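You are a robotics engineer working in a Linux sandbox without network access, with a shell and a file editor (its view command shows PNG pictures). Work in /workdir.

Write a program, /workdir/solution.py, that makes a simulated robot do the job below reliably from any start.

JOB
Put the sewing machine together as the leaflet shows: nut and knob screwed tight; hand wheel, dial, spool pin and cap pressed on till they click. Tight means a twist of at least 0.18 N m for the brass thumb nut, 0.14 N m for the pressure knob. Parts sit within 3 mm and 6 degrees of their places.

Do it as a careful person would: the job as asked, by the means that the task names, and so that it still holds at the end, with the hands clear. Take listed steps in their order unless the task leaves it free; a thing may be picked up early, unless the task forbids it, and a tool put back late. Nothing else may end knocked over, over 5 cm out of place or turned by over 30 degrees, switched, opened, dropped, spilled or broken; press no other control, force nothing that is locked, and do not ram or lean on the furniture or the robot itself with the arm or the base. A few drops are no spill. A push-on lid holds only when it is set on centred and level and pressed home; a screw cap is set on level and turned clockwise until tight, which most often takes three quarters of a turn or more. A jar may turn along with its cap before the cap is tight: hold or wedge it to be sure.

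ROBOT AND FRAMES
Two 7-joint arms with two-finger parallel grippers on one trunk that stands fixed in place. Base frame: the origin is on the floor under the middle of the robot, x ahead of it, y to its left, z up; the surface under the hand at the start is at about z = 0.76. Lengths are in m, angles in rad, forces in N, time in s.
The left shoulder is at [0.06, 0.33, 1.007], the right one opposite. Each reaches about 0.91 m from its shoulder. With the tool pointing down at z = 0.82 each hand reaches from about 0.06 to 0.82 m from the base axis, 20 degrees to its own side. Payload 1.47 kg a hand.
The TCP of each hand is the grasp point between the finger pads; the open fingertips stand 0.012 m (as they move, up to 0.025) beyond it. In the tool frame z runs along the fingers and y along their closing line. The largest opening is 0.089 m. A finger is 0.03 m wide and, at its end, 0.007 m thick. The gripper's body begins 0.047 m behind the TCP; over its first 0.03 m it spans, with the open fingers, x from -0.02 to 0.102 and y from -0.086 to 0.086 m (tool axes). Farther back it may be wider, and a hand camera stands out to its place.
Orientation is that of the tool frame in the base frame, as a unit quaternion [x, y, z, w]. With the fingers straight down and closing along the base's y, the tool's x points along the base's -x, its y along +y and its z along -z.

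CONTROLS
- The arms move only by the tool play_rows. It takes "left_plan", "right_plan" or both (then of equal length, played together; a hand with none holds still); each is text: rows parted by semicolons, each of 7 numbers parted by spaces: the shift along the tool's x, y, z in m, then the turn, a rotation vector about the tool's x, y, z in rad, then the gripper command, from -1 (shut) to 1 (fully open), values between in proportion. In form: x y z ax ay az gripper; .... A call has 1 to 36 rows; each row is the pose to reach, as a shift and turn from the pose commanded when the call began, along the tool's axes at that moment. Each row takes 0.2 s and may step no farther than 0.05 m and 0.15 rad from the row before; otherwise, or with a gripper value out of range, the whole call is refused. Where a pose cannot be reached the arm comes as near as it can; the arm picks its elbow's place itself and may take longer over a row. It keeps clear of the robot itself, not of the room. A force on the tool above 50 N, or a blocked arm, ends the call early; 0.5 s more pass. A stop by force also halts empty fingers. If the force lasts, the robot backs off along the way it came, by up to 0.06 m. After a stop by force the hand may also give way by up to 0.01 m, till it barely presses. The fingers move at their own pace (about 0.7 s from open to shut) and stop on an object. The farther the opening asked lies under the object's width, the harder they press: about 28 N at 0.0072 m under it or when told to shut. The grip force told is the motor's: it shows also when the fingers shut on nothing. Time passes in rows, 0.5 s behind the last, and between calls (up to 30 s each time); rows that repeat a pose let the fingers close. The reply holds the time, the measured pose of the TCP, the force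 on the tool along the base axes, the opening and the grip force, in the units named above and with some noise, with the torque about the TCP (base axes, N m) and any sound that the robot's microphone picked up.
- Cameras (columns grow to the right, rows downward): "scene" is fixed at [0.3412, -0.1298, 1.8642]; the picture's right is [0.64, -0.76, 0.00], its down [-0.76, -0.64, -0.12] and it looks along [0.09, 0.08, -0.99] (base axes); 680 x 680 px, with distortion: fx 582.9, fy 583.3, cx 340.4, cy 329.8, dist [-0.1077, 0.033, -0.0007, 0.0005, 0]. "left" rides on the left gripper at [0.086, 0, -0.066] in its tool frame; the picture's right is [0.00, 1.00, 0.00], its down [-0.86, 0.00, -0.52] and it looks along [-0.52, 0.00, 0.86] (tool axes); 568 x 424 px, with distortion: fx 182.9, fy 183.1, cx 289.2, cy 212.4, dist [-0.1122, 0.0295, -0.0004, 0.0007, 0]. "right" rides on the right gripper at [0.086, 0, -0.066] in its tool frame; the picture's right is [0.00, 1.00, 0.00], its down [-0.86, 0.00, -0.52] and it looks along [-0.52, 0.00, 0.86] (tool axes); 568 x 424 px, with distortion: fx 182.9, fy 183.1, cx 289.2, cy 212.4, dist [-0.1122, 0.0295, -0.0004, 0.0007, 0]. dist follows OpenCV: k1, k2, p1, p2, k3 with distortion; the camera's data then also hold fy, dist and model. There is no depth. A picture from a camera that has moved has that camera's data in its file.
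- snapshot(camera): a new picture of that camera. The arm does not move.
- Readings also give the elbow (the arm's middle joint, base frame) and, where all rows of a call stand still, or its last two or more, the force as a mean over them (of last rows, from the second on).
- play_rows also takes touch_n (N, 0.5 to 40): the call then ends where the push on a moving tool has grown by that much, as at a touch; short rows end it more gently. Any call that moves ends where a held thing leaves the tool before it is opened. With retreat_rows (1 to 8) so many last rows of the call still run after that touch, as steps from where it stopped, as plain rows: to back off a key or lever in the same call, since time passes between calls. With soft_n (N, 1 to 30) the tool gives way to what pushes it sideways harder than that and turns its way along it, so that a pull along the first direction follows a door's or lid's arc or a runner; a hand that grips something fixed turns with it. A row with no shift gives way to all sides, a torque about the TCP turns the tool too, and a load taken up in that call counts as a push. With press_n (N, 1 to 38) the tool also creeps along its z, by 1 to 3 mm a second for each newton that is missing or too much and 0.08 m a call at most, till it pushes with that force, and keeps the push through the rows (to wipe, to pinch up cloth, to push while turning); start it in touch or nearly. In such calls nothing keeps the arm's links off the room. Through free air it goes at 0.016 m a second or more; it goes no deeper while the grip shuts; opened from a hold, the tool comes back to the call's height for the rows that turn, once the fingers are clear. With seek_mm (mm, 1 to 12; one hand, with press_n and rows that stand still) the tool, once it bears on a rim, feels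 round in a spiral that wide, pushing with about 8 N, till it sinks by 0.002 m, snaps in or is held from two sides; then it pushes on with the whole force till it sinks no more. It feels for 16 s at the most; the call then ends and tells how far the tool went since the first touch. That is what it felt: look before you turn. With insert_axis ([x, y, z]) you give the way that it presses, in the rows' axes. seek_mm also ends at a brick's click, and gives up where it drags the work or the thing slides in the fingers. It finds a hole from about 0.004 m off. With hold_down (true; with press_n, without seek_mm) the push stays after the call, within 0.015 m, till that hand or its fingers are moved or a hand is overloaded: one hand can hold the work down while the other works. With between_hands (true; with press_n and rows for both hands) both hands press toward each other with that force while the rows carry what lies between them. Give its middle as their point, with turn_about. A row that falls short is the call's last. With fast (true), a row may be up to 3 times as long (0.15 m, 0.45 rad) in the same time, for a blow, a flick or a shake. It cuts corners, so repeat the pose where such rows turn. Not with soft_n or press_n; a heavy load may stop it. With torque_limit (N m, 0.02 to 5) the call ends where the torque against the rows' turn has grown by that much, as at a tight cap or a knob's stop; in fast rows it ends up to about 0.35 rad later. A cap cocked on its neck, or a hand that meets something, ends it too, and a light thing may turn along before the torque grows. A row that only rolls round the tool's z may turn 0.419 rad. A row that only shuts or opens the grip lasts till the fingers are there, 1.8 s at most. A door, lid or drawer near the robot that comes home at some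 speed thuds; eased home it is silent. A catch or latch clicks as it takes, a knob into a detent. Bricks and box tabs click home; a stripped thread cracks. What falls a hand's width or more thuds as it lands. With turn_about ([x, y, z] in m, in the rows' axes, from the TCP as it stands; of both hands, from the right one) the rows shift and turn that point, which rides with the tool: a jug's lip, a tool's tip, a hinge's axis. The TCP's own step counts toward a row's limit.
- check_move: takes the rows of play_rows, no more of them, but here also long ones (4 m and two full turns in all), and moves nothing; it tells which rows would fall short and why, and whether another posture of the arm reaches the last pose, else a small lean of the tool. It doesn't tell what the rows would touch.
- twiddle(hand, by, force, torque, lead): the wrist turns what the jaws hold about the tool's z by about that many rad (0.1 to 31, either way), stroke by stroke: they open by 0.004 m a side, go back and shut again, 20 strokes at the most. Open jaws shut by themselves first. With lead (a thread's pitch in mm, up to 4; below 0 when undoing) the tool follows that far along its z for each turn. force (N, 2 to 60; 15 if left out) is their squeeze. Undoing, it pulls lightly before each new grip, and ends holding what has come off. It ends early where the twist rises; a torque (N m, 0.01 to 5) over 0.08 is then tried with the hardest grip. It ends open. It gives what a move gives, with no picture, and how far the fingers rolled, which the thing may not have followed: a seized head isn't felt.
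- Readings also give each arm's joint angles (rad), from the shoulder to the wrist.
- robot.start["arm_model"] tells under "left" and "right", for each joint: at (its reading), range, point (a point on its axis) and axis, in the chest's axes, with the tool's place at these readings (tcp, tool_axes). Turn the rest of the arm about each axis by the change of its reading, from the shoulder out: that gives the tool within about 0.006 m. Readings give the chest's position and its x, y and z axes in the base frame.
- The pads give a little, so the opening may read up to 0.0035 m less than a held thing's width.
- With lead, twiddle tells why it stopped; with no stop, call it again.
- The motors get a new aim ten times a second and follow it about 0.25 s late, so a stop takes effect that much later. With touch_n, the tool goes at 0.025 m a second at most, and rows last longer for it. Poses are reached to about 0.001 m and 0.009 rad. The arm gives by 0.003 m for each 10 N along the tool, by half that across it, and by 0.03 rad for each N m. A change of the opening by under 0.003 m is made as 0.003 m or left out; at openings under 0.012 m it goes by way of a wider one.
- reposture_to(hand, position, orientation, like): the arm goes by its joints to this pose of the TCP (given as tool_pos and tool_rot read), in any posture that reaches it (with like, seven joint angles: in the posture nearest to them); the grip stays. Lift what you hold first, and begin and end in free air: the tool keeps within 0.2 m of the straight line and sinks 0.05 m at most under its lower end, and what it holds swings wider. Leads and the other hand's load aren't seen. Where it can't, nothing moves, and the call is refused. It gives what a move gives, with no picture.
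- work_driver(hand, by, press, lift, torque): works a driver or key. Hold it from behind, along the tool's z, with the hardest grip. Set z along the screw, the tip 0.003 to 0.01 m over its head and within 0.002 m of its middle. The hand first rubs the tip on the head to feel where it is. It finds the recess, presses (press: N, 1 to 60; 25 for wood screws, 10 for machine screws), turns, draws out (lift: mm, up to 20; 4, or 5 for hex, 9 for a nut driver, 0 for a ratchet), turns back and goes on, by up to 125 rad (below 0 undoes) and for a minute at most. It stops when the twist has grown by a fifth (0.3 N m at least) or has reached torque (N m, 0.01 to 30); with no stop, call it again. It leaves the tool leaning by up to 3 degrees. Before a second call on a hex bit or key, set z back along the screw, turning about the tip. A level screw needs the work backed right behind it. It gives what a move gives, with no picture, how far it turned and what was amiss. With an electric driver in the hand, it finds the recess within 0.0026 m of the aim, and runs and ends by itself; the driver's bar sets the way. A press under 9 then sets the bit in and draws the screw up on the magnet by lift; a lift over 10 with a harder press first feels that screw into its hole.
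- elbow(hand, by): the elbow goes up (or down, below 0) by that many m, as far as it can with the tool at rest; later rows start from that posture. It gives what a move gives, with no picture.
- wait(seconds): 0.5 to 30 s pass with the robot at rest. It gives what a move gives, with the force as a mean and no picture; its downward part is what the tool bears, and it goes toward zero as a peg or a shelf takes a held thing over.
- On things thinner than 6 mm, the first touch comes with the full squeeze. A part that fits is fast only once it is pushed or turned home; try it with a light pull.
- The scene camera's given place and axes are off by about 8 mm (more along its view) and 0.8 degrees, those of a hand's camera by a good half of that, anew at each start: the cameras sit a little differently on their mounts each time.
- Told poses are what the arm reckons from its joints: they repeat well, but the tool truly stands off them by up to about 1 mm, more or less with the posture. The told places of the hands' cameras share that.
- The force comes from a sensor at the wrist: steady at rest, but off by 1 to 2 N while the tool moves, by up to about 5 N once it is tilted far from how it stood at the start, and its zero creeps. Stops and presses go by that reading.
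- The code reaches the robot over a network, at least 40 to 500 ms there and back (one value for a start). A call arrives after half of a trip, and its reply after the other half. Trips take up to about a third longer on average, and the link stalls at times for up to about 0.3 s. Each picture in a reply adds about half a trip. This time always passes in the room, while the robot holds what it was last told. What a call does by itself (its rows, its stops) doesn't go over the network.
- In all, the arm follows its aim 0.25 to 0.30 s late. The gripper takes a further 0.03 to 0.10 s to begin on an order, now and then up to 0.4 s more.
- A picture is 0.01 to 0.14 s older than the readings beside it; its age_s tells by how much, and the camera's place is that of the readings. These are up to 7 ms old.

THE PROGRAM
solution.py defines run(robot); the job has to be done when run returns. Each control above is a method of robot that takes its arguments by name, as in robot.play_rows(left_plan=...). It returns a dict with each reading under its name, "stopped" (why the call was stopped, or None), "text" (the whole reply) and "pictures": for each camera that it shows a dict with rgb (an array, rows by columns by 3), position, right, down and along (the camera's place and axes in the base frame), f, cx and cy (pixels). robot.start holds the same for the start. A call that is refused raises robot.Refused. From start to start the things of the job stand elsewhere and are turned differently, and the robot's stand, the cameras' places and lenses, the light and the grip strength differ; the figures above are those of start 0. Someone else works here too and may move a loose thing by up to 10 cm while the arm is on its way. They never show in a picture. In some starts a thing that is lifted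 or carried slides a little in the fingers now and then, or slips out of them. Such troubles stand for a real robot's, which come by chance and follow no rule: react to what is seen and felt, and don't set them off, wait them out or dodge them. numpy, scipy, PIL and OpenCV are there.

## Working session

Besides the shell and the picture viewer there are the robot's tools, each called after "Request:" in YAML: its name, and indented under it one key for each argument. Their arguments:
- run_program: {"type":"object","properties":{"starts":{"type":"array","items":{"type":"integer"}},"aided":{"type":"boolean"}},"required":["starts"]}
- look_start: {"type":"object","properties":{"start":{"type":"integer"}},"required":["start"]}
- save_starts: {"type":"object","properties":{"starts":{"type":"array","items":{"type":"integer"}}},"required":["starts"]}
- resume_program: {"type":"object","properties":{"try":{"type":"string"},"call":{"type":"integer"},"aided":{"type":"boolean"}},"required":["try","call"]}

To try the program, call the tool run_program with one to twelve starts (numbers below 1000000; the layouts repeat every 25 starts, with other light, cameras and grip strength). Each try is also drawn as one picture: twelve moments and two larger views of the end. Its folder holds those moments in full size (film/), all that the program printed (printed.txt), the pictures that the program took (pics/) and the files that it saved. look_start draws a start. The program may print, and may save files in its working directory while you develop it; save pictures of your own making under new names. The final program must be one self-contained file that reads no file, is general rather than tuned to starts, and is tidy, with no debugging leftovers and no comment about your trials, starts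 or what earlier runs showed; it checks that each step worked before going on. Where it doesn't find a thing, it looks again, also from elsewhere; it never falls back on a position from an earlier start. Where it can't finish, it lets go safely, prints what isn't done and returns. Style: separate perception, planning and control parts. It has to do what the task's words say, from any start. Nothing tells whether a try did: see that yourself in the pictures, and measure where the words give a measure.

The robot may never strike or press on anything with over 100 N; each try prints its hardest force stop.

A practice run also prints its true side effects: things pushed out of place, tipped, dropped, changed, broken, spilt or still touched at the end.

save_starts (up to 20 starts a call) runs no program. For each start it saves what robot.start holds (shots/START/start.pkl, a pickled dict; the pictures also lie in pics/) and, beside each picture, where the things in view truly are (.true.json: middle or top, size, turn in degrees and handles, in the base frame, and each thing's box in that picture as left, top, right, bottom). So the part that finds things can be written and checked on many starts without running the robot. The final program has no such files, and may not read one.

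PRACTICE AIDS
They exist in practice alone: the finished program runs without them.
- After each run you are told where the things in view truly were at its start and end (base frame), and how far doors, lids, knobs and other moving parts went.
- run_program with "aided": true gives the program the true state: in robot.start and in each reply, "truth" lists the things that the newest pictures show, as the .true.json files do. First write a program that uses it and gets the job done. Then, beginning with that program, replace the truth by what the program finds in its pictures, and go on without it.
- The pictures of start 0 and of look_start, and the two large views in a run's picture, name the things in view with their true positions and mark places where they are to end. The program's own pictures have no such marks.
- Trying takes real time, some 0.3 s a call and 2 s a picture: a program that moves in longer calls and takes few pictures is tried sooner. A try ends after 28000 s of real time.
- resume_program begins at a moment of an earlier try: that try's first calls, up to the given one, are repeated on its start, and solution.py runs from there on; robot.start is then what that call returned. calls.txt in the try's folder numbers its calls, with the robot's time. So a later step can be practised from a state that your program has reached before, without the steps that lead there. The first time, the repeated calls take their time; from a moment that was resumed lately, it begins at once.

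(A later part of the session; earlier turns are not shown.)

Request:
run_program:
  starts: [29,50,51,64,69]
  aided: true

```text
start 29: the program ran to its end; ended at 617 s after 218 calls; force stops 0; side effects: none; picture: runs/019_start29/film.png
truly, at the start (base frame, m): feed dog middle [0.631, 0.287, 0.777], turned 100.0 degrees; bobbin case middle [0.476, 0.142, 0.773], turned -11.0 degrees; pink bobbin middle [0.327, 0.281, 0.771], turned -118.0 degrees; pink bobbin middle [0.328, 0.151, 0.771], turned -27.0 degrees; needle plate middle [0.605, 0.145, 0.785], turned -90.0 degrees; machine arm middle [0.638, -0.051, 0.834], turned -90.0 degrees; top cover middle [0.38, -0.048, 0.79], turned -90.0 degrees; needle bar middle [0.615, 0.23, 0.836], turned -90.0 degrees; felt pad middle [0.38, -0.25, 0.779], turned -90.0 degrees; pink cotton reel middle [0.367, -0.348, 0.789], turned 21.0 degrees; brass thumb nut middle [0.406, -0.176, 0.776], turned 149.0 degrees; pressure knob middle [0.561, 0.323, 0.768], turned 117.0 degrees; hand wheel middle [0.616, -0.268, 0.805], turned -180.0 degrees; tension dial middle [0.375, 0.15, 0.783], turned -90.0 degrees; spool pin middle [0.615, -0.335, 0.805], turned -90.0 degrees; spool cap middle [0.31, -0.099, 0.766], turned -153.0 degrees
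truly, at the end (base frame, m): feed dog middle [0.518, 0.034, 0.795], turned -90.0 degrees; bobbin case middle [0.479, 0.035, 0.791], turned 18.0 degrees; pink bobbin middle [0.328, 0.281, 0.771], turned -119.0 degrees; pink bobbin middle [0.328, 0.151, 0.771], turned -27.0 degrees; needle plate middle [0.605, 0.145, 0.785], turned -90.0 degrees; machine arm middle [0.638, -0.051, 0.834], turned -90.0 degrees; top cover middle [0.38, -0.048, 0.79], turned -90.0 degrees; needle bar middle [0.615, 0.23, 0.836], turned -90.0 degrees; felt pad middle [0.38, -0.25, 0.779], turned -90.0 degrees; pink cotton reel middle [0.367, -0.348, 0.789], turned 21.0 degrees; brass thumb nut middle [0.406, -0.176, 0.776], turned 149.0 degrees; pressure knob middle [0.561, 0.323, 0.768], turned 117.0 degrees; hand wheel middle [0.616, -0.268, 0.805], turned -180.0 degrees; tension dial middle [0.375, 0.15, 0.783], turned -90.0 degrees; spool pin middle [0.615, -0.335, 0.805], turned -90.0 degrees; spool cap middle [0.31, -0.099, 0.766], turned -153.0 degrees

start 50: the program ran to its end; ended at 1847 s after 739 calls; force stops 0; side effects: none; picture: runs/019_start50/film.png
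truly, at the start (base frame, m): feed dog middle [0.276, 0.234, 0.773], turned -146.0 degrees; bobbin case middle [0.615, 0.299, 0.77], turned -33.0 degrees; pink bobbin middle [0.262, 0.17, 0.766], turned 49.0 degrees; pink bobbin middle [0.303, 0.09, 0.775], turned 74.0 degrees; needle plate middle [0.555, 0.145, 0.785], turned -90.0 degrees; machine arm middle [0.588, -0.051, 0.834], turned -90.0 degrees; top cover middle [0.28, -0.051, 0.781], turned 85.0 degrees; needle bar middle [0.565, 0.23, 0.836], turned -90.0 degrees; felt pad middle [0.33, -0.25, 0.779], turned -90.0 degrees; pink cotton reel middle [0.489, -0.362, 0.789], turned -170.0 degrees; brass thumb nut middle [0.485, -0.22, 0.776], turned -109.0 degrees; pressure knob middle [0.538, 0.268, 0.777], turned -36.0 degrees; hand wheel middle [0.566, -0.268, 0.805], turned -180.0 degrees; tension dial middle [0.325, 0.15, 0.783], turned -90.0 degrees; spool pin middle [0.565, -0.335, 0.805], turned -90.0 degrees; spool cap middle [0.393, -0.25, 0.775], turned -90.0 degrees
truly, at the end (base frame, m): pink bobbin middle [0.47, -0.034, 0.943], turned 163.0 degrees; needle plate middle [0.448, 0.037, 0.813], turned -90.0 degrees; machine arm middle [0.472, -0.048, 0.874], turned -91.0 degrees; top cover middle [0.47, -0.073, 0.937], turned -91.0 degrees; needle bar middle [0.459, 0.038, 0.884], turned -122.0 degrees; felt pad middle [0.469, -0.08, 0.94], turned -74.0 degrees; pink cotton reel middle [0.47, -0.08, 0.962], turned -168.0 degrees; brass thumb nut middle [0.469, -0.132, 0.941], turned 167.0 degrees; pressure knob middle [0.488, 0.037, 0.938], turned -6.0 degrees; hand wheel middle [0.468, -0.159, 0.899], turned -1.0 degrees; tension dial middle [0.443, -0.027, 0.904], turned -91.0 degrees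; spool pin middle [0.469, -0.081, 0.958], turned -117.0 degrees; spool cap middle [0.469, -0.081, 0.989], turned 100.0 degrees; machine bed middle [0.456, -0.047, 0.859], turned -90.0 degrees; brown work board middle [0.455, -0.05, 0.82], turned -90.0 degrees; wrist strap middle [0.576, -0.48, 0.762]

start 51: the program ran to its end; ended at 449 s after 150 calls; force stops 0; side effects: none; picture: runs/019_start51/film.png
truly, at the start (base frame, m): feed dog middle [0.433, 0.292, 0.777], turned -78.0 degrees; bobbin case middle [0.268, 0.33, 0.764], turned -172.0 degrees; pink bobbin middle [0.522, 0.475, 0.766], turned -83.0 degrees; pink bobbin middle [0.274, 0.229, 0.77], turned -95.0 degrees; needle plate middle [0.666, 0.36, 0.773], turned 78.0 degrees; machine arm middle [0.588, 0.099, 0.834], turned -90.0 degrees; top cover middle [0.33, 0.102, 0.79], turned -90.0 degrees; needle bar middle [0.565, 0.38, 0.836], turned -90.0 degrees; felt pad middle [0.33, -0.1, 0.779], turned -90.0 degrees; pink cotton reel middle [0.345, -0.222, 0.789], turned 140.0 degrees; brass thumb nut middle [0.39, -0.099, 0.776], turned -173.0 degrees; pressure knob middle [0.609, 0.454, 0.773], turned 23.0 degrees; hand wheel middle [0.566, -0.117, 0.805], turned -180.0 degrees; tension dial middle [0.325, 0.3, 0.783], turned -90.0 degrees; spool pin middle [0.565, -0.185, 0.805], turned -90.0 degrees; spool cap middle [0.333, -0.038, 0.775], turned -25.0 degrees
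truly, at the end (base frame, m): feed dog middle [0.363, 0.292, 0.777], turned -71.0 degrees; bobbin case middle [0.268, 0.33, 0.764], turned -172.0 degrees; pink bobbin middle [0.522, 0.475, 0.766], turned -83.0 degrees; pink bobbin middle [0.274, 0.229, 0.77], turned -95.0 degrees; needle plate middle [0.666, 0.36, 0.773], turned 78.0 degrees; machine arm middle [0.589, 0.099, 0.834], turned -90.0 degrees; top cover middle [0.33, 0.102, 0.79], turned -90.0 degrees; needle bar middle [0.565, 0.38, 0.836], turned -90.0 degrees; felt pad middle [0.33, -0.1, 0.779], turned -90.0 degrees; pink cotton reel middle [0.345, -0.222, 0.789], turned 140.0 degrees; brass thumb nut middle [0.39, -0.099, 0.776], turned -173.0 degrees; pressure knob middle [0.609, 0.454, 0.773], turned 24.0 degrees; hand wheel middle [0.566, -0.117, 0.805], turned -180.0 degrees; tension dial middle [0.325, 0.3, 0.783], turned -90.0 degrees; spool pin middle [0.565, -0.185, 0.805], turned -90.0 degrees; spool cap middle [0.333, -0.038, 0.775], turned -25.0 degrees

start 64: the program ran to its end; ended at 1944 s after 708 calls; force stops 0; side effects: none; picture: runs/019_start64/film.png
truly, at the start (base frame, m): feed dog middle [0.635, 0.46, 0.77], turned -178.0 degrees; bobbin case middle [0.704, 0.504, 0.765], turned -158.0 degrees; pink bobbin middle [0.378, 0.281, 0.771], turned 159.0 degrees; pink bobbin middle [0.374, 0.415, 0.766], turned 10.0 degrees; needle plate middle [0.753, 0.365, 0.774], turned 21.0 degrees; machine arm middle [0.689, 0.099, 0.834], turned -90.0 degrees; top cover middle [0.434, 0.048, 0.79], turned -78.0 degrees; needle bar middle [0.665, 0.38, 0.836], turned -90.0 degrees; felt pad middle [0.43, -0.1, 0.779], turned -90.0 degrees; pink cotton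 reel middle [0.526, -0.27, 0.772], turned -176.0 degrees; brass thumb nut middle [0.548, -0.084, 0.776], turned 152.0 degrees; pressure knob middle [0.547, 0.313, 0.777], turned 77.0 degrees; hand wheel middle [0.666, -0.118, 0.805], turned -180.0 degrees; tension dial middle [0.425, 0.3, 0.783], turned -90.0 degrees; spool pin middle [0.665, -0.185, 0.805], turned -90.0 degrees; spool cap middle [0.376, -0.096, 0.771], turned -90.0 degrees
truly, at the end (base frame, m): pink bobbin middle [0.57, 0.114, 0.943], turned -136.0 degrees; needle plate middle [0.548, 0.186, 0.813], turned -90.0 degrees; machine arm middle [0.571, 0.1, 0.874], turned -91.0 degrees; top cover middle [0.569, 0.075, 0.937], turned -91.0 degrees; needle bar middle [0.557, 0.186, 0.883], turned -91.0 degrees; felt pad middle [0.568, 0.067, 0.94], turned 148.0 degrees; pink cotton reel middle [0.568, 0.067, 0.962], turned 37.0 degrees; brass thumb nut middle [0.568, 0.016, 0.941], turned 128.0 degrees; pressure knob middle [0.587, 0.186, 0.938], turned -58.0 degrees; hand wheel middle [0.568, -0.011, 0.899], turned 179.0 degrees; tension dial middle [0.543, 0.121, 0.904], turned -91.0 degrees; spool cap middle [0.569, 0.067, 0.989], turned 135.0 degrees; machine bed middle [0.556, 0.101, 0.859], turned -90.0 degrees; brown work board middle [0.555, 0.1, 0.82], turned -90.0 degrees

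start 69: the program ran to its end; ended at 2322 s after 790 calls; force stops 0; side effects: none; picture: runs/019_start69/film.png
truly, at the start (base frame, m): feed dog middle [0.65, 0.247, 0.774], turned 127.0 degrees; bobbin case middle [0.504, 0.167, 0.773], turned 178.0 degrees; pink bobbin middle [0.447, 0.172, 0.775], turned 77.0 degrees; pink bobbin middle [0.37, 0.14, 0.766], turned 53.0 degrees; needle plate middle [0.655, 0.095, 0.785], turned -90.0 degrees; machine arm middle [0.688, -0.101, 0.834], turned -90.0 degrees; top cover middle [0.43, -0.098, 0.79], turned -90.0 degrees; needle bar middle [0.665, 0.18, 0.836], turned -90.0 degrees; felt pad middle [0.43, -0.3, 0.779], turned -90.0 degrees; pink cotton reel middle [0.554, -0.389, 0.789], turned 89.0 degrees; brass thumb nut middle [0.363, -0.122, 0.767], turned 25.0 degrees; pressure knob middle [0.726, 0.252, 0.772], turned -19.0 degrees; hand wheel middle [0.666, -0.318, 0.805], turned -180.0 degrees; tension dial middle [0.425, 0.1, 0.783], turned -90.0 degrees; spool pin middle [0.665, -0.385, 0.805], turned -90.0 degrees; spool cap middle [0.379, -0.181, 0.772], turned -174.0 degrees
truly, at the end (base frame, m): pink bobbin middle [0.568, -0.087, 0.943], turned 158.0 degrees; needle plate middle [0.547, -0.013, 0.813], turned -90.0 degrees; machine arm middle [0.57, -0.1, 0.874], turned -91.0 degrees; top cover middle [0.568, -0.124, 0.937], turned -91.0 degrees; needle bar middle [0.556, -0.014, 0.884], turned -61.0 degrees; felt pad middle [0.568, -0.132, 0.941], turned 12.0 degrees; pink cotton reel middle [0.567, -0.132, 0.963], turned 46.0 degrees; brass thumb nut middle [0.567, -0.184, 0.941], turned -137.0 degrees; pressure knob middle [0.585, -0.014, 0.938], turned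 -103.0 degrees; hand wheel middle [0.567, -0.211, 0.899], turned 179.0 degrees; tension dial middle [0.541, -0.079, 0.904], turned -91.0 degrees; spool pin middle [0.568, -0.132, 0.96], turned -66.0 degrees; spool cap middle [0.671, -0.082, 0.775], turned 32.0 degrees; machine bed middle [0.555, -0.099, 0.859], turned -90.0 degrees; brown work board middle [0.555, -0.1, 0.82], turned -90.0 degrees; leaflet middle [0.997, -0.251, 0.893], turned -87.0 degrees
```

```bash
cd /workdir; sort -k3 -n /tmp/mem.log | tail -1; grep -v '^$' runs/019_start50/printed.txt | cut -c1-190 | grep -n "=====\|TROUBLE\|press\|unload\|misplacement\|seek\|short\|Error\|twiddle" | sed -n 1,150p | cut -c1-170
```

```text
Mem:            3984        2438        1392          13         375        1546
20:[57 t124 c51] stock pressure knob [True] [0.68] at [538.4 268.2 777.4] tilt 0.0 ERR [0.4 0.2 0.4] true tilt 0
28:[57 t124 c182] ===== bobbin case
30:[64 t168 c183] misplacement bobbin case [186.56 264.99 -22.33] 24.3
40:[80 t214 c188] seek -2.18 [-1.5  1.7 -2.2 -2.2  0.4  0.6] [-0.11 -0.72  7.01] None
45:[88 t225 c190] misplacement bobbin case [-0.28 -0.03 -0.71] 0.03
47:[88 t225 c190] ===== feed dog
50:[96 t241 c212] misplacement feed dog [-192.48  199.02  -22.  ] 63.09
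62:[118 t310 c223] misplacement feed dog [-0.88  0.61 -0.74] 0.07
64:[118 t310 c223] ===== lower bobbin
66:[123 t320 c223] misplacement lower bobbin [-165.09  134.58  -29.37] 0.01
79:[146 t359 c229] misplacement lower bobbin [ 0.64 -0.2   0.57] 0.03
81:[146 t359 c229] ===== needle plate
83:[150 t365 c230] misplacement needle plate [109.   109.61 -27.71] 0.25
93:[166 t406 c235] seek 0.11 [ 0.1 -0.3  0.1  0.  -1.1 -0.3] [0.49 1.1  6.11] None
98:[174 t416 c236] misplacement needle plate [ 0.02 -0.07  0.23] 1.88
100:[174 t416 c236] ===== machine arm
102:[179 t428 c237] misplacement machine arm [120.68  -0.61 -40.26] 0.39
116:[203 t477 c242] misplacement machine arm [-0.38 -0.12 -1.67] 0.61
118:[203 t477 c242] ===== top cover
120:[207 t486 c243] misplacement top cover [-186.47   23.38 -155.51] 174.35
125:[216 t500 c244] TROUBLE top cover it slipped out of the fingers
127:[222 t509 c245] misplacement top cover [-185.76   23.44 -155.07] 174.32
140:[244 t551 c249] misplacement top cover [-0.32  0.27 -0.1 ] 0.47
142:[244 t551 c249] ===== brass thumb nut
144:[248 t558 c250] misplacement brass thumb nut [  19.78  -85.99 -164.92] 0.79
154:[273 t614 c260] misplacement brass thumb nut [ -60.99  304.66 -165.95] 0.79
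164:[290 t671 c262] twiddle 9.01 [  -0.2    0.3   -1.     6.4   -3.1 -155.5] None 
165:[292 t712 c262] twiddle 18.01 [   0.2    0.3   -3.4    4.9   -1.7 -131.3] None 
166:[294 t751 c262] twiddle 27.02 [   0.3    0.    -4.9    5.2   -2.1 -107.1] None 
167:[296 t791 c262] twiddle 36.02 [  0.3   0.7  -6.7   3.6  -1.7 -83.2] None 
168:[298 t816 c262] twiddle 38.07 [   0.5    0.3   -6.4    5.2   -1.6 -134. ] the twist at the wrist rose to the torque asked for 
169:[300 t828 c262] twiddle 38.08 [   0.3   -0.1   -6.3    4.6   -1.8 -137.8] the twist at the wrist rose to the torque asked for 
173:[310 t854 c263] misplacement brass thumb nut [ 0.73  0.59 -0.44] 0.44
175:[310 t854 c263] ===== pressure knob
177:[319 t876 c265] examine pressure knob 3 0.7 0.71 0.74 570.95 at [538.1 268.3 777.2] tilt 0.0 ERR [0.1 0.3 0.2] true tilt 0
178:[319 t876 c265] misplacement pressure knob [  55.85  233.81 -160.55] 0.05
185:[342 t920 c274] examine pressure knob 3 0.64 0.61 0.73 681.54 at [407.  168.9 777.4] tilt 0.0 ERR [-0.  -0.1  0.4] true tilt 0
186:[342 t920 c274] misplacement pressure knob [ -75.29  134.42 -160.41] 0.05
197:[360 t987 c276] twiddle 9.01 [-0.1  0.8 -1.1 -0.4  0.4 24. ] None 
198:[362 t1026 c276] twiddle 18.01 [-0.3  0.5 -2.  -0.4 -0.3 48.6] None 
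199:[364 t1066 c276] twiddle 27.02 [-1.   0.8 -3.6 -0.2 -0.3 72.9] None 
200:[366 t1096 c276] twiddle 36.02 [ -0.5   0.7  -4.2  -0.2  -0.3 -82.7] None 
201:[368 t1122 c276] twiddle 38.69 [  0.2   0.9  -6.7   0.1  -0.1 -34.9] the twist at the wrist rose to the torque asked for 
202:[370 t1135 c276] twiddle 38.71 [  0.2   0.6  -5.9   0.1  -0.  -36.6] the twist at the wrist rose to the torque asked for 
203:[378 t1148 c278] examine pressure knob 3 0.67 0.62 0.8 656.45 at [482.4  35.4 937.9] tilt 0.0 ERR [-0.6  0.4 -0.1] true tilt 0
206:[378 t1148 c278] misplacement pressure knob [-0.36  0.51 -0.3 ] 0.17
207:[378 t1148 c278] == checkpoint pressure knob
208:[378 t1148 c278] ===== needle bar
210:[385 t1162 c280] misplacement needle bar [112.35 195.   -48.41] 0.17
223:[410 t1218 c288] misplacement needle bar [ 0.24  0.04 -0.44] 0.03
225:[410 t1218 c288] ===== spool pin
228:[418 t1240 c289] misplacement spool pin [  99.   -251.87 -152.96] 0.46
239:[434 t1266 c293] press 0.0 0.0 0.0 [0. 0. 0. 0. 0. 0.] [0. 0. 0.] 
240:[435 t1268 c293] press 1.0 1.94 0.02 [ 0.1 -0.3 -0.   0.2  0.1  0. ] [-1.34  1.14  1.94] 
241:[436 t1269 c293] press 2.0 4.15 0.02 [ 0.1 -0.2 -0.   0.1 -0.1 -0.1] [-1.72  0.35  4.16] 
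242:[437 t1270 c293] press 3.0 5.96 0.02 [ 0.2 -0.1 -0.   0.1 -0.1 -0.1] [-2.4  -0.06  5.97] 
243:[438 t1271 c293] press 4.0 7.88 0.12 [ 0.3 -0.  -0.1  0.1 -0.1 -0.1] [-3.18 -0.55  7.9 ] 
244:[439 t1272 c293] press 5.0 9.8 0.12 [ 0.3 -0.  -0.1  0.1 -0.2 -0.1] [-4.03 -1.1   9.83] 
245:[440 t1274 c293] press 6.0 11.76 0.22 [ 0.4  0.1 -0.2 -0.  -0.2 -0.1] [-4.8  -1.64 11.79] 
246:[441 t1275 c293] press 7.0 13.71 0.22 [ 0.5  0.1 -0.2  0.1 -0.1 -0.1] [-6.26 -1.17 13.75] 
247:[442 t1276 c293] press 8.0 15.21 0.32 [ 0.3  0.1 -0.3  0.2 -0.4  0. ] [-5.62 -0.59 15.24] 
248:[443 t1277 c293] press 9.0 16.57 1.42 [ 0.4 -0.2 -1.4  0.2 -0.4  0. ] [-8.11 -1.84 16.62] snap
249:[444 t1278 c293] unload [ 0.4 -0.2  3.7  0.1 -0.2  0.1] [-4.84  0.28  8.79] snap
250:[445 t1280 c293] unload [ 0.5 -0.2  1.4  0.1 -0.2  0.1] [-2.5   0.33  4.83] snap
251:[446 t1281 c293] unload [ 0.5 -0.2 -0.1 -0.  -0.2  0.1] [-0.59  1.04  0.46] snap
255:[452 t1291 c294] misplacement spool pin [-0.22 -0.7   0.51] 0.81
257:[452 t1291 c294] ===== tension dial
259:[457 t1305 c295] misplacement tension dial [-115.18  180.64 -120.19] 2.02
269:[473 t1331 c298] seek 2.17 [-2.2  0.7  2.1  1.1  2.2  0. ] [-6.89  1.5   1.68] stopped in row 11 (left hand): it sank and bears again, or is held from two sides; the 
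272:[475 t1332 c298] press 0.0 0.0 0.0 [0. 0. 0. 0. 0. 0.] [0. 0. 0.] 
273:[476 t1334 c298] press 1.0 2.25 0.2 [ 0.2  0.  -0.   0.   0.2 -0.1] [-2.23  1.22  1.18] 
274:[477 t1335 c298] press 2.0 3.85 0.4 [ 0.4  0.   0.1  0.   0.3 -0.1] [-3.83  1.27  1.6 ] 
275:[478 t1336 c298] press 3.0 3.89 0.5 [ 0.5  0.   0.1  0.   0.3 -0.1] [-3.87  1.22  1.58] 
276:[479 t1338 c298] press 4.0 7.02 0.7 [ 0.7 -0.1  0.3  0.2  0.4 -0.1] [-6.98  2.85  2.63] 
277:[480 t1339 c298] press 5.0 8.38 1.0 [ 1.   0.   0.3  0.2  0.4 -0.1] [-8.34  2.58  2.81] 
278:[481 t1340 c298] press 6.0 9.99 1.2 [ 1.2 -0.1  0.4  0.3  0.5 -0.2] [-9.93  4.33  3.51] 
279:[482 t1341 c298] press 7.0 11.27 1.7 [ 1.7  0.2  0.4  0.3  0.5 -0.2] [-11.21   4.05   3.74] 
280:[483 t1342 c298] press 8.0 13.77 2.1 [ 2.1  0.2  0.4  0.4  0.6 -0.2] [-13.7    5.22   4.68] 
281:[484 t1344 c298] press 9.0 13.81 2.3 [ 2.3 -0.1  0.3  0.4  0.6 -0.2] [-13.74   5.2    4.6 ] 
282:[485 t1345 c298] press 10.0 14.98 2.7 [ 2.7  0.   0.3  0.4  0.7 -0.3] [-14.91   4.81   4.77] 
283:[486 t1346 c298] press 11.0 16.4 3.1 [ 3.1  0.   0.4  0.5  0.7 -0.2] [-16.31   6.35   5.58] 
284:[487 t1347 c298] press 12.0 17.23 3.8 [ 3.8 -0.1  0.7  0.5  0.9 -0.3] [-17.14   6.04   5.97] 
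285:[488 t1348 c298] press 13.0 17.26 4.3 [ 4.3  0.1  0.6  0.5  0.9 -0.3] [-17.17   6.     5.98] 
286:[489 t1350 c298] press 14.0 18.14 5.3 [ 5.3  0.3  0.5  0.5  0.9 -0.4] [-18.04   6.81   7.45] snap
287:[490 t1351 c298] unload [-4.9  0.3  0.4  0.3  0.6 -0.2] [-10.3    4.43   4.83] snap
288:[491 t1352 c298] unload [-2.3  0.2  0.3  0.2  0.5 -0.2] [-5.1   2.68  2.03] snap
289:[492 t1353 c298] unload [-0.9  0.3  0.2  0.1  0.2 -0.3] [-2.51  1.62  1.  ] snap
290:[493 t1354 c298] unload [ 0.1  0.2  0.2  0.1  0.2 -0.3] [-1.3   2.2   0.78] snap
294:[499 t1366 c300] misplacement tension dial [-0.96  0.42  0.56] 0.27
296:[499 t1366 c300] ===== hand wheel
298:[505 t1383 c301] misplacement hand wheel [  99.12 -105.6   -93.29] 1.43
301:[509 t1396 c305] TROUBLE hand wheel it has moved
303:[516 t1408 c312] misplacement hand wheel [ 100.12 -126.27  -92.93] 164.24
313:[532 t1447 c317] press 0.0 0.0 0.0 [0. 0. 0. 0. 0. 0.] [0. 0. 0.] 
314:[533 t1448 c317] press 1.0 1.72 -0.08 [-0.2 -0.1 -0.2 -0.  -0.1 -0.1] [ 0.55 -1.74  0.62] 
315:[534 t1449 c317] press 2.0 3.97 -0.09 [-0.3 -0.1 -0.2  0.   0.1 -0.1] [ 0.63 -3.99  0.  ] 
316:[535 t1450 c317] press 3.0 5.37 0.01 [-0.3  0.  -0.3 -0.1  0.2 -0.1] [-1.32 -5.34  0.86] 
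317:[536 t1452 c317] press 4.0 6.68 0.01 [-0.3  0.  -0.3 -0.1  0.2 -0.1] [-0.41 -6.67  0.78] 
318:[537 t1453 c317] press 5.0 9.17 0.12 [-0.2  0.1 -0.3 -0.1  0.2 -0.1] [-1.61 -9.13  1.56] 
319:[538 t1454 c317] press 6.0 10.46 0.12 [-0.2  0.1 -0.3 -0.1  0.2 -0.2] [ -0.63 -10.45   1.41] 
320:[539 t1455 c317] press 7.0 12.79 0.22 [-0.2  0.2 -0.3 -0.2  0.1 -0.2] [ -1.83 -12.75   2.35] 
321:[540 t1456 c317] press 8.0 12.73 0.32 [-0.2  0.3 -0.3 -0.2 -0.  -0.2] [ -1.53 -12.69   2.12] 
322:[541 t1458 c317] press 9.0 15.36 0.32 [-0.   0.3 -0.5 -0.2 -0.  -0.2] [ -2.89 -15.29   2.92] 
323:[542 t1459 c317] press 10.0 16.58 0.52 [-0.   0.5 -0.5 -0.3  0.1 -0.2] [ -1.97 -16.53   2.86] 
324:[543 t1460 c317] press 11.0 18.79 0.72 [ 0.1  0.7 -0.5 -0.4 -0.  -0.4] [ -3.16 -18.71   3.54] 
325:[544 t1461 c317] press 12.0 18.89 0.82 [ 0.1  0.8 -0.6 -0.4 -0.  -0.4] [ -3.16 -18.81   3.55] 
326:[545 t1462 c317] press 13.0 19.92 1.22 [ 0.1  1.2 -0.5 -0.5  0.1 -0.4] [ -2.22 -19.87   3.44] 
327:[546 t1464 c317] press 14.0 22.2 1.53 [ 0.2  1.5 -0.5 -0.6  0.2 -0.7] [ -3.44 -22.12   4.  ] 
328:[547 t1465 c317] press 15.0 22.47 1.73 [ 0.3  1.7 -0.5 -0.6  0.2 -0.7] [ -3.57 -22.38   4.06] 
329:[548 t1466 c317] press 16.0 23.29 2.93 [ 0.5  2.9 -0.8 -0.6  0.2 -0.7] [ -4.41 -23.18   4.02] 
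330:[549 t1467 c317] press 17.0 23.37 3.34 [ 0.6  3.3 -0.8 -0.6  0.2 -0.7] [ -2.92 -23.3    3.57] 
331:[550 t1468 c317] press 18.0 23.45 4.74 [ 0.8  4.7 -0.9 -0.6  0.2 -0.7] [ -4.39 -23.34   3.81] 
332:[551 t1470 c317] press 19.0 23.54 5.24 [ 0.8  5.2 -0.9 -0.6  0.2 -0.7] [ -2.59 -23.48   3.59] 
333:[552 t1471 c317] press 20.0 23.61 7.45 [ 1.   7.4 -0.9 -0.6  0.2 -0.7] [ -3.11 -23.54   3.73] 
334:[553 t1472 c317] unload [ 0.6 -6.9 -1.  -0.6  0.  -0.5] [ -0.79 -14.     1.69] 
335:[554 t1473 c317] unload [ 0.7 -3.6 -1.  -0.5 -0.2 -0.5] [ 0.54 -7.47  0.25] 
336:[555 t1474 c317] unload [ 0.2 -2.  -0.9 -0.3 -0.2 -0.3] [ 0.65 -3.95 -0.38] 
337:[556 t1476 c317] unload [-0.3 -0.8 -0.3 -0.1 -0.2 -0.2] [ 0.44 -2.08  0.17] 
340:[572 t1515 c326] misplacement hand wheel [  -1.24  -58.97 -114.39] 67.41
352:[590 t1557 c335] press 0.0 0.0 0.0 [0. 0. 0. 0. 0. 0.] [0. 0. 0.] 
353:[591 t1558 c335] press 1.0 1.51 0.12 [ 0.2  0.1 -0.2  0.1 -0.1 -0.1] [ 0.25 -1.52  1.75] 
354:[592 t1559 c335] press 2.0 1.65 0.92 [-0.1  0.9  0.1 -0.  -0.1 -0.1] [ 1.15 -1.68  0.56] 
355:[593 t1560 c335] press 3.0 1.84 1.72 [ 0.   1.7 -0.2  0.1 -0.1 -0.2] [ 1.09 -1.87  1.75] 
356:[594 t1562 c335] press 4.0 2.81 1.82 [-0.1  1.8 -0.1  0.  -0.  -0.2] [ 1.   -2.84  0.24] 
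357:[595 t1563 c335] press 5.0 5.39 2.02 [ 0.1  2.  -0.3  0.1  0.  -0.1] [-0.72 -5.37  2.26] 
358:[596 t1564 c335] press 6.0 6.45 2.02 [ 0.   2.  -0.2 -0.1  0.1 -0.1] [ 0.02 -6.45  0.38] 
359:[597 t1565 c335] press 7.0 7.88 2.12 [ 0.   2.1 -0.2 -0.1  0.1 -0.1] [-1.68 -7.84  0.59] 
360:[598 t1566 c335] press 8.0 9.06 2.22 [ 0.   2.2 -0.2 -0.1  0.1 -0.1] [-1.3  -9.03  0.44] 
361:[599 t1568 c335] press 9.0 11.4 2.32 [ 0.   2.3 -0.2 -0.1  0.1 -0.2] [ -2.66 -11.33   0.74] 
362:[600 t1569 c335] press 10.0 11.29 2.32 [ 0.   2.3 -0.2 -0.1  0.1 -0.2] [ -2.6  -11.22   0.71] 
363:[601 t1570 c335] press 11.0 14.04 2.52 [ 0.1  2.5 -0.3  0.1  0.  -0.1] [ -4.86 -13.91   3.37] 
364:[602 t1571 c335] press 12.0 14.97 2.72 [ 0.   2.7 -0.2 -0.1 -0.  -0.3] [ -4.02 -14.86   1.29] 
365:[603 t1572 c335] press 13.0 15.74 3.93 [ 0.5  3.9  0.2 -0.1  0.1 -0.1] [ -4.7  -15.62   3.43] snap
366:[604 t1574 c335] unload [ 0.2 -5.4  0.1  0.1  0.1  0.1] [-1.58 -9.38  2.5 ] snap
367:[605 t1575 c335] unload [ 0.3 -3.   0.1  0.1  0.1  0.1] [-0.94 -5.84  2.47] snap
368:[606 t1576 c335] unload [ 0.3 -1.3  0.1  0.1  0.1  0.1] [ 0.07 -2.54  2.24] snap
369:[607 t1577 c336] unload [ 0.2 -0.3  0.1  0.2  0.1  0.3] [ 2.18 -0.96  1.58] snap
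373:[614 t1593 c337] misplacement hand wheel [0.49 0.21 0.69] 0.38
375:[614 t1593 c337] ===== winder bobbin
377:[620 t1609 c338] misplacement winder bobbin [-167.08  124.85 -168.48] 0.22
390:[641 t1650 c345] misplacement winder bobbin [-0.05  0.42  0.1 ] 0.48
392:[641 t1650 c345] ===== felt pad
394:[650 t1672 c347] misplacement felt pad [-138.95 -168.49 -160.83] 0.34
407:[672 t1712 c352] misplacement felt pad [0.83 0.3  0.07] 0.51
409:[672 t1712 c352] ===== cotton reel
411:[676 t1722 c353] misplacement cotton reel [  20.03 -280.46 -173.61] 0.51
421:[692 t1762 c360] seek 0.25 [2.  0.5 0.3 0.2 0.2 0.2] [-2.14  0.21  6.39] stopped in row 12 (right hand): it sank and bears again, or is held from two sides; the comma
427:[700 t1772 c362] misplacement cotton reel [ 1.4   1.37 -0.22] 0.44
429:[700 t1772 c362] ===== spool cap
431:[705 t1785 c363] misplacement spool cap [ -75.51 -168.48 -213.26] 0.44
```

View /workdir/runs/019_start50/film.png

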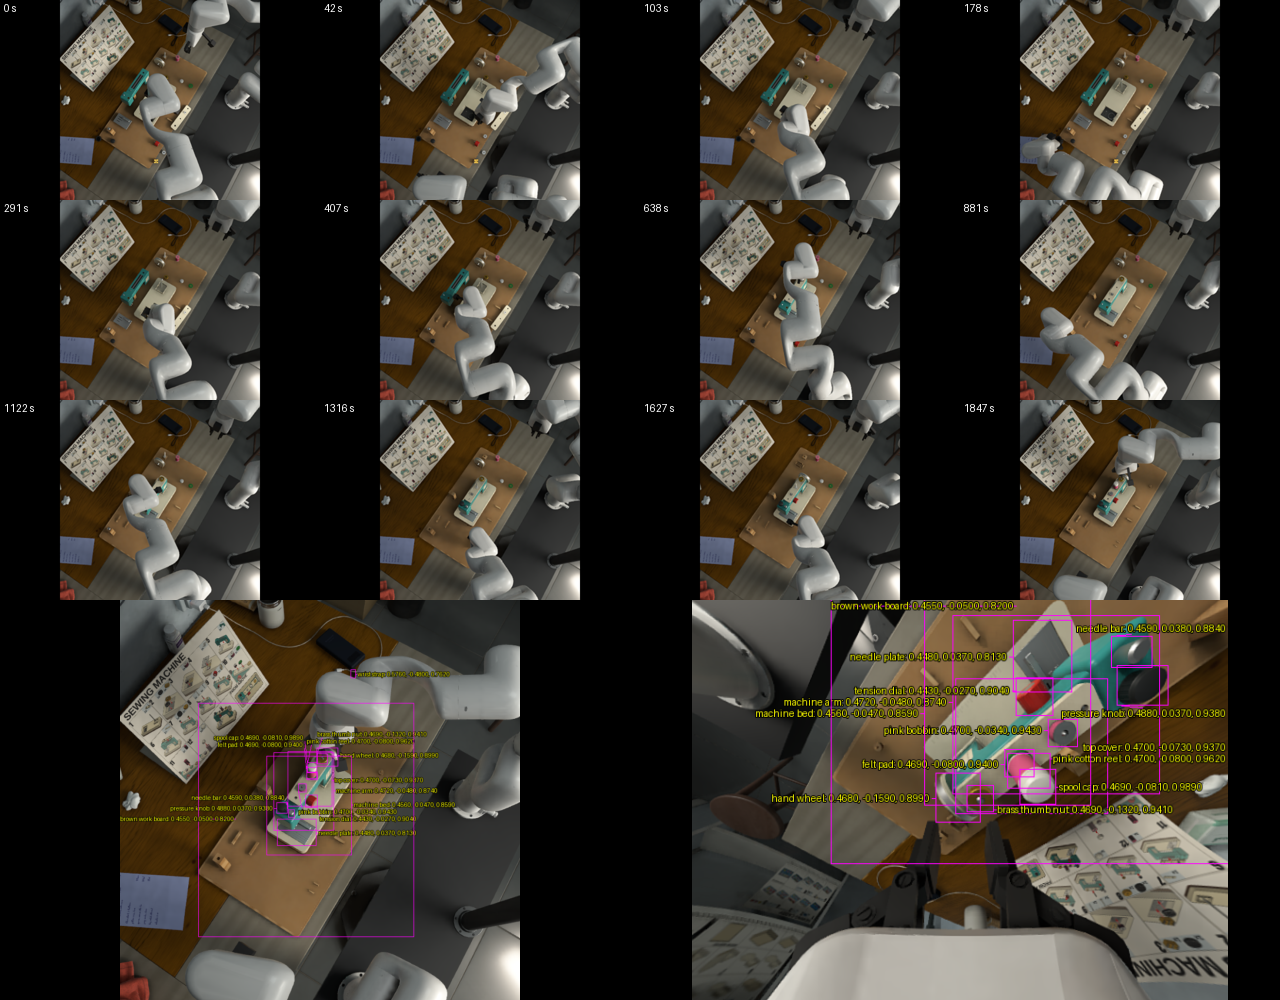

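```bash
cd /workdir; cat > dev/pr.sh <<'E'
#!/bin/bash
# pr.sh run_start from to [exclude]
grep -v '^$' /workdir/runs/$1/printed.txt | awk -v a=$2 -v b=$3 '{if(substr($0,1,1)=="["){n=substr($1,2)+0}} n>=a&&n<=b' | grep -v "${4:-unload}" | sed 's/  */ /g; s/ t[0-9]* c[0-9]*\]/]/; s/true tilt/tt/; s/\[ /[/g' | cut -c1-${5:-170}
E
chmod +x dev/pr.sh; dev/pr.sh 019_start50 505 532; dev/pr.sh 019_start50 557 590;  echo; dev/pr.sh 019_start50 705 800 'unload\|press'
```

```text
[505] examine hand wheel 2 0.76 0.71 0.88 1096.35 at [566. -267.3 805.8] tilt 90.3 ERR [0. 0.7 0.8] tt 90
[505] misplacement hand wheel [99.12 -105.6 -93.29] 1.43
[505] plan right True False 0.38 [8.96 0. 10.55] [0. 90. 0.]
[509] hover 0.41 548.71 [0.2 -0.8 0. 0. -0. -0. ] at [566.3 -268.1 805.8] tilt 90.3 ERR [-0.7 7.9 -3.2] tt 106
[509] TROUBLE hand wheel it has moved
[516] examine hand wheel 3 0.72 0.59 0.96 1889.83 at [567. -288. 806.2] tilt 74.3 ERR [0. -12. -2.8] tt 106
[516] misplacement hand wheel [100.12 -126.27 -92.93] 164.24
[516] plan right True False 0.65 [8.96 0. 10.55] [0. 90. 0.]
[519] hover 0.73 593.58 [0.2 0.1 0. 0. -0. 0. ] at [567.2 -287.9 806.2] tilt 74.2 ERR [0.2 -11.9 -2.8] tt 106
[523] shut 71.7 72.0 [-1.01 -0.19 -0.26] [0.2 0.4 -0.5 -0.1 0.2 0.2] 22.7
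[524] gripped 0.71 670.91 [-0.1 0.3 0. -0. -0. 0.1] at [567.3 -287.6 806.2] tilt 74.3 ERR [0.3 -11.6 -2.8] tt 106
[526] load 71.7 0.74 686.43 [-0. -0. -0. -0. -0.1 0.2] at [567. -288.3 841.2] tilt 74.3 ERR [-0. -12.3 -2.8] tt 106
[529] load 71.7 0.63 686.17 [-0. -0. -0.1 -0. -0.1 0.2] at [465.6 -187. 898.6] tilt 90.0 ERR [-0.4 13. 0.6] tt 90
[529] machine machine arm 0.28 23.25 [7.7 -4.6 -0. -0. 0. -1. ]
[531] felt True -0.02 [-0.2 0. -0.2 0. 0.4 0. ] [-0.8 -0.8 -1.9]
[532] seated (np.float64(0.6229703731548136), np.float64(683.8326357813854), array([-0. , 0.1, -0.4, -0.2, 0.6, -0.1]), 'at [466.9 -161.6 898.7] tilt 89.9 ERR [-0.1 13.4 
[532] press 0.0 0.0 0.0 [0. 0. 0. 0. 0. 0.] [0. 0. 0.] 
[565] examine hand wheel 3 0.47 0.27 0.84 996.58 at [478.4 -163.2 831.1] tilt 85.2 ERR [12.4 57.8 47.1] tt 23
[572] examine hand wheel 3 0.81 0.75 0.95 2283.56 at [465.7 -220.7 784.7] tilt 22.8 ERR [-0.3 0.3 0.7] tt 23
[572] misplacement hand wheel [-1.24 -58.97 -114.39] 67.41
[572] plan right True False 9.89 [0.73 0. 23.22] [0. 37.5 0. ]
[575] hover 0.82 647.43 [0. 0.3 0.3 -0.1 0.1 0. ] at [465.7 -220.4 785. ] tilt 22.7 ERR [-0.3 0.6 1. ] tt 23
[579] shut 72.1 72.0 [-1.82 -0.58 0.57] [-0.5 0.8 0.6 0.1 0.1 -0.1] 23.0
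[580] gripped 0.8 664.01 [0.1 -0.2 0.1 -0.4 0.2 0.1] at [465.1 -220.1 785.2] tilt 22.3 ERR [0.1 -0.1 1.2] tt 23
[582] load 72.1 0.78 669.9 [0.2 -0.1 0. 0.2 0.6 0.1] at [464.7 -219.9 820.7] tilt 22.9 ERR [-0.3 0.1 1.7] tt 23
[585] load 72.1 0.58 669.93 [-0.1 -0. 0.1 0. -0.2 0. ] at [465.6 -186.5 899.3] tilt 90.1 ERR [-0.4 0.5 0.3] tt 90
[585] machine machine arm 0.6 125.12 [0.4 0.5 -0. -0. 0. 0. ]
[587] felt True 9.14 [-0.1 -9.1 0.2 0.1 -0.1 -0.2] [-1.5 -0.6 -1.4]
[588] felt True 5.13 [0.2 -5.1 0.8 0.1 -0.1 -0.3] [-0.1 0.3 -0.6]
[589] felt True 1.33 [0.6 -1.3 0.7 0.1 -0.1 -0.2] [0.1 0.2 -0.2]
[590] seated (np.float64(0.6713087275064655), np.float64(667.0349346128979), array([0.9, -1. , 0.7, 0.7, -0.1, 0.1]), 'at [467.8 -162.7 899.7] tilt 90.8 ERR [-0.2 0.3 0.7
[590] press 0.0 0.0 0.0 [0. 0. 0. 0. 0. 0.] [0. 0. 0.] 

[705] examine spool cap 2 0.77 0.69 0.97 546.16 at [393.2 -249.5 775.6] tilt 0.0 ERR [0.2 0.5 0.6] tt 0
[705] misplacement spool cap [-75.51 -168.48 -213.26] 0.44
[705] plan right True False 1.42 [-0.01 0. 27.61] [0. 0. 0.]
[708] hover 0.77 176.85 [-0. 0.4 -0. -0. 0. -0. ] at [393.2 -249.1 775.6] tilt 0.0 ERR [0.2 0.9 0.6] tt 0
[712] shut 23.5 24.1 [-0.96 -0.17 -0.54] [0.2 -0.3 0.5 -0.1 0.1 -0.1] 23.0
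[713] gripped 0.5 166.29 [0.6 -0.4 -0. 0.3 0.4 -0. ] at [393.9 -249.5 775.5] tilt 0.5 ERR [0.9 0.5 -0.5] tt 1
[715] load 23.5 0.48 167.39 [-0.2 -0.1 0.3 0.1 0.3 -0. ] at [393.6 -249.2 810.4] tilt 0.8 ERR [0.6 -0.2 -0.6] tt 1
[718] load 23.5 0.5 165.19 [-0.3 -0.1 0.3 0. 0.1 0. ] at [468.8 -81.1 1009.9] tilt 0.6 ERR [-1.2 0.9 -1.1] tt 2
[718] machine machine arm 0.76 1651.29 [-0.1 -0.2 -0. 0. 0. -0. ]
[720] felt True 7.01 [-0.6 -0. 7. -0.1 -0.2 0.2] [-1. 0. 0.]
[721] felt True 0.7 [-0. 0.9 0.7 -0.1 -0.2 0.2] [-1.1 -0.3 0.1]
[722] seated (np.float64(0.5106234729258541), np.float64(163.430806872215), array([-0.7, 1.4, -0.2, 2.3, -0.9, 1. ]), 'at [468. -79.9 988.7] tilt 2.8 ERR [-2. 2.1 -2.3] t
[739] examine spool cap 3 0.72 0.6 0.99 681.41 at [468.6 -80.4 989.6] tilt 0.0 ERR [-0.4 0.6 0.6] tt 0
[739] refresh bed 0.78 8043.85 [-0. -0.2 -0. 0. 0. -0.1] False
[739] refresh machine arm 0.77 6075.9 [-0.2 -0.1 -0.1 -0.1 0.1 0. ] at [470. -48.5 874.9] tilt 0.1 ERR [-2. -0.5 0.9] tt 0
[739] misplacement spool cap [-0.19 0.73 1.04] 0.31
[739] == checkpoint spool cap
```

```bash
cd /workdir; dev/pr.sh 019_start29 105 300 | tail -42; echo; dev/pr.sh 019_start51 0 300 'rack' | tail -50
```

```text
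[110] == checkpoint feed dog
[110] ===== lower bobbin
[117] examine lower bobbin 3 0.86 0.87 0.95 378.29 at [327.1 281. 771.3] tilt 36.7 ERR [-0.9 0. 0.3] tt 37
[117] misplacement lower bobbin [-151.24 245.02 -24.56] 36.69
[117] plan right True False 6.32 [3.99 0. -21.09] [-0. -180. -0.]
[121] short landing [19.1 -13.9 13. 0.1 0.1 -2.6] [0.1 -0.1 0.2]
[122] TROUBLE lower bobbin the right hand did not get where it was sent
[131] examine lower bobbin 3 0.85 0.83 0.97 412.77 at [327. 281.3 771.2] tilt 37.2 ERR [-1. 0.3 0.2] tt 37
[131] misplacement lower bobbin [-151.31 245.28 -24.68] 37.18
[131] plan right True False 6.36 [3.99 0. 33.09] [0. 0. 0.]
[138] TROUBLE lower bobbin the right hand did not get where it was sent
[149] examine lower bobbin 3 0.86 0.85 0.97 408.78 at [327.2 281.2 771.5] tilt 37.0 ERR [-0.8 0.2 0.5] tt 37
[149] misplacement lower bobbin [-151.16 245.24 -24.45] 37.01
[149] plan right True False 6.93 [-8.01 0. -21.09] [-0. -180. -0.]
[156] TROUBLE lower bobbin the right hand did not get where it was sent
[160] TROUBLE lower bobbin the right hand did not get where it was sent
[170] examine lower bobbin 3 0.84 0.85 0.95 369.22 at [327.1 281.1 771.6] tilt 37.0 ERR [-0.9 0.1 0.6] tt 37
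[170] misplacement lower bobbin [-151.19 245.09 -24.34] 36.99
[170] plan right True False 6.9 [-8.01 0. 33.09] [0. 0. 0.]
[173] TROUBLE lower bobbin the right hand did not get where it was sent
[183] examine lower bobbin 3 0.86 0.87 0.95 368.69 at [327.1 281.1 771.3] tilt 36.8 ERR [-0.9 0.1 0.3] tt 37
[183] misplacement lower bobbin [-151.22 245.12 -24.56] 36.8
[183] plan right True False 6.94 [-8.01 0. -21.09] [-0. -180. -0.]
[188] TROUBLE lower bobbin the right hand did not get where it was sent
[200] examine lower bobbin 3 0.85 0.84 0.95 368.07 at [327.3 281. 771.5] tilt 36.9 ERR [-0.7 -0. 0.5] tt 37
[200] misplacement lower bobbin [-151.06 244.98 -24.4 ] 36.94
[200] plan right True False 7.0 [-8.01 0. 33.09] [0. 0. 0.]
[203] TROUBLE lower bobbin the right hand did not get where it was sent
[212] examine lower bobbin 3 0.84 0.82 0.96 412.82 at [327.2 281.2 771.7] tilt 36.8 ERR [-0.8 0.2 0.7] tt 37
[212] misplacement lower bobbin [-151.17 245.26 -24.2 ] 36.82
[212] plan right True False 8.68 [11.99 0. 33.89] [0. 0. 0.]
[216] TROUBLE lower bobbin the right hand has no clear way
Traceback (most recent call last):
 File "solution.py", line 2246, in install
 self.grasp(part, transfer)
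 ~~~~~~~~~~^^^^^^^^^^^^^^^^
 File "solution.py", line 2092, in grasp
 hand.go(shifted(tool, way_out(tool) * 0.035), world.solids())
 ~~~~~~~^^^^^^^^^^^^^^^^^^^^^^^^^^^^^^^^^^^^^^^^^^^^^^^^^^^^^^
 File "solution.py", line 1794, in go
 raise Trouble(f"the {self.side} hand has no clear way")
<run_path>.Trouble: the right hand has no clear way

[56] stock brass thumb nut [True, False] [0.58] at [389.4 -97.8 775.6] tilt 0.0 ERR [-0.6 1.2 -0.4] tt 0
[56] stock bobbin case [True, False] [] False
[56] stock pressure knob [True, False] [0.56] at [608.5 455.4 769.3] tilt 0.0 ERR [-0.5 1.4 -3.7] tt 23
[56] stock feed dog [True, False] [0.56] at [433.7 293.6 776.5] tilt 0.0 ERR [0.7 1.6 -0.5] tt 0
[56] stock winder bobbin [True, False] [0.55] at [273.2 229.9 769.6] tilt 91.1 ERR [-0.8 0.9 -0.4] tt 90
[56] == checkpoint prepared
[56] ===== bobbin case
[71] examine bobbin case 3 0.16 0.0 0.0 0.0 at [241. 84.6 779.9] tilt 0.0 ERR [-27. -245.4 15.9] tt 0
[77] examine bobbin case 3 0.42 0.14 0.94 500.11 at [489.9 455.8 766.2] tilt 177.0 ERR [221.9 125.8 2.2] tt 0
[97] examine bobbin case 3 0.6 0.42 0.97 401.51 at [428.8 185.7 792.9] tilt 163.5 ERR [160.8 -144.3 28.9] tt 0
[97] refresh bed 0.73 7856.88 [0.1 -0.2 -0. -0. 0. 0.6] False
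[97] misplacement bobbin case [0.33 -0.04 0.62] 163.73
[97] TROUBLE bobbin case there is no way to hold it
[105] examine bobbin case 3 0.6 0.41 0.97 287.72 at [428.2 185.2 791.7] tilt 168.7 ERR [160.2 -144.8 27.7] tt 0
[105] refresh bed 0.82 2750.74 [-0.3 -0. -0. -0. 0. -0.3] False
[105] misplacement bobbin case [-0.27 -0.68 -0.51] 168.83
[105] TROUBLE bobbin case there is no way to hold it
[112] examine bobbin case 3 0.6 0.42 0.96 421.63 at [429.5 185.9 793. ] tilt 176.5 ERR [161.5 -144.1 29. ] tt 0
[112] refresh bed 0.85 2828.63 [0.1 0.1 -0. -0. -0. 0.1] False
[112] misplacement bobbin case [1.04 -0.04 0.87] 176.67
[112] TROUBLE bobbin case there is no way to hold it
[120] examine bobbin case 3 0.62 0.44 0.99 336.56 at [428.7 185.9 791.3] tilt 170.4 ERR [160.7 -144.1 27.3] tt 0
[120] refresh bed 0.84 2938.56 [0.1 -0.1 0. 0. -0. 0.1] False
[120] misplacement bobbin case [0.3 0.14 -0.89] 170.53
[120] TROUBLE bobbin case there is no way to hold it
[127] examine bobbin case 3 0.63 0.46 0.97 394.17 at [427.5 185.7 790.5] tilt 175.6 ERR [159.5 -144.3 26.5] tt 0
[127] refresh bed 0.82 3314.44 [-0.2 0.2 0. -0. 0. -0. ] False
[127] misplacement bobbin case [-0.79 -0.37 -1.72] 175.49
[127] TROUBLE bobbin case there is no way to hold it
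[135] examine bobbin case 3 0.64 0.46 1.0 392.78 at [428.5 185.9 789.7] tilt 177.6 ERR [160.5 -144.1 25.7] tt 0
[135] refresh bed 0.85 3151.36 [0.1 -0.2 0. 0. -0. 0. ] False
[135] misplacement bobbin case [0.1 0.1 -2.56] 177.75
[135] TROUBLE bobbin case there is no way to hold it
[142] examine bobbin case 3 0.64 0.49 0.97 297.46 at [428.1 184.5 789.7] tilt 171.0 ERR [160.1 -145.5 25.7] tt 0
[142] refresh bed 0.82 3264.22 [0.1 -0. -0. -0. 0. -0. ] False
[142] misplacement bobbin case [-0.48 -1.3 -2.46] 171.07
[142] TROUBLE bobbin case there is no way to hold it
[149] examine bobbin case 3 0.62 0.44 0.97 397.55 at [427.9 184.9 793. ] tilt 176.9 ERR [159.9 -145.1 29. ] tt 0
[149] refresh bed 0.86 3008.14 [-0.1 -0.1 -0. -0. -0. -0. ] False
[149] misplacement bobbin case [-0.6 -0.84 0.83] 176.93
[149] TROUBLE bobbin case there is no way to hold it
Traceback (most recent call last):
 File "solution.py", line 2259, in install
 raise last
 File "solution.py", line 2244, in install
 transfer, final = self.plan(part, shunned, in_place)
 ~~~~~~~~~^^^^^^^^^^^^^^^^^^^^^^^^^
 File "solution.py", line 2230, in plan
 raise Trouble("there is no way to hold it")
<run_path>.Trouble: there is no way to hold it
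```

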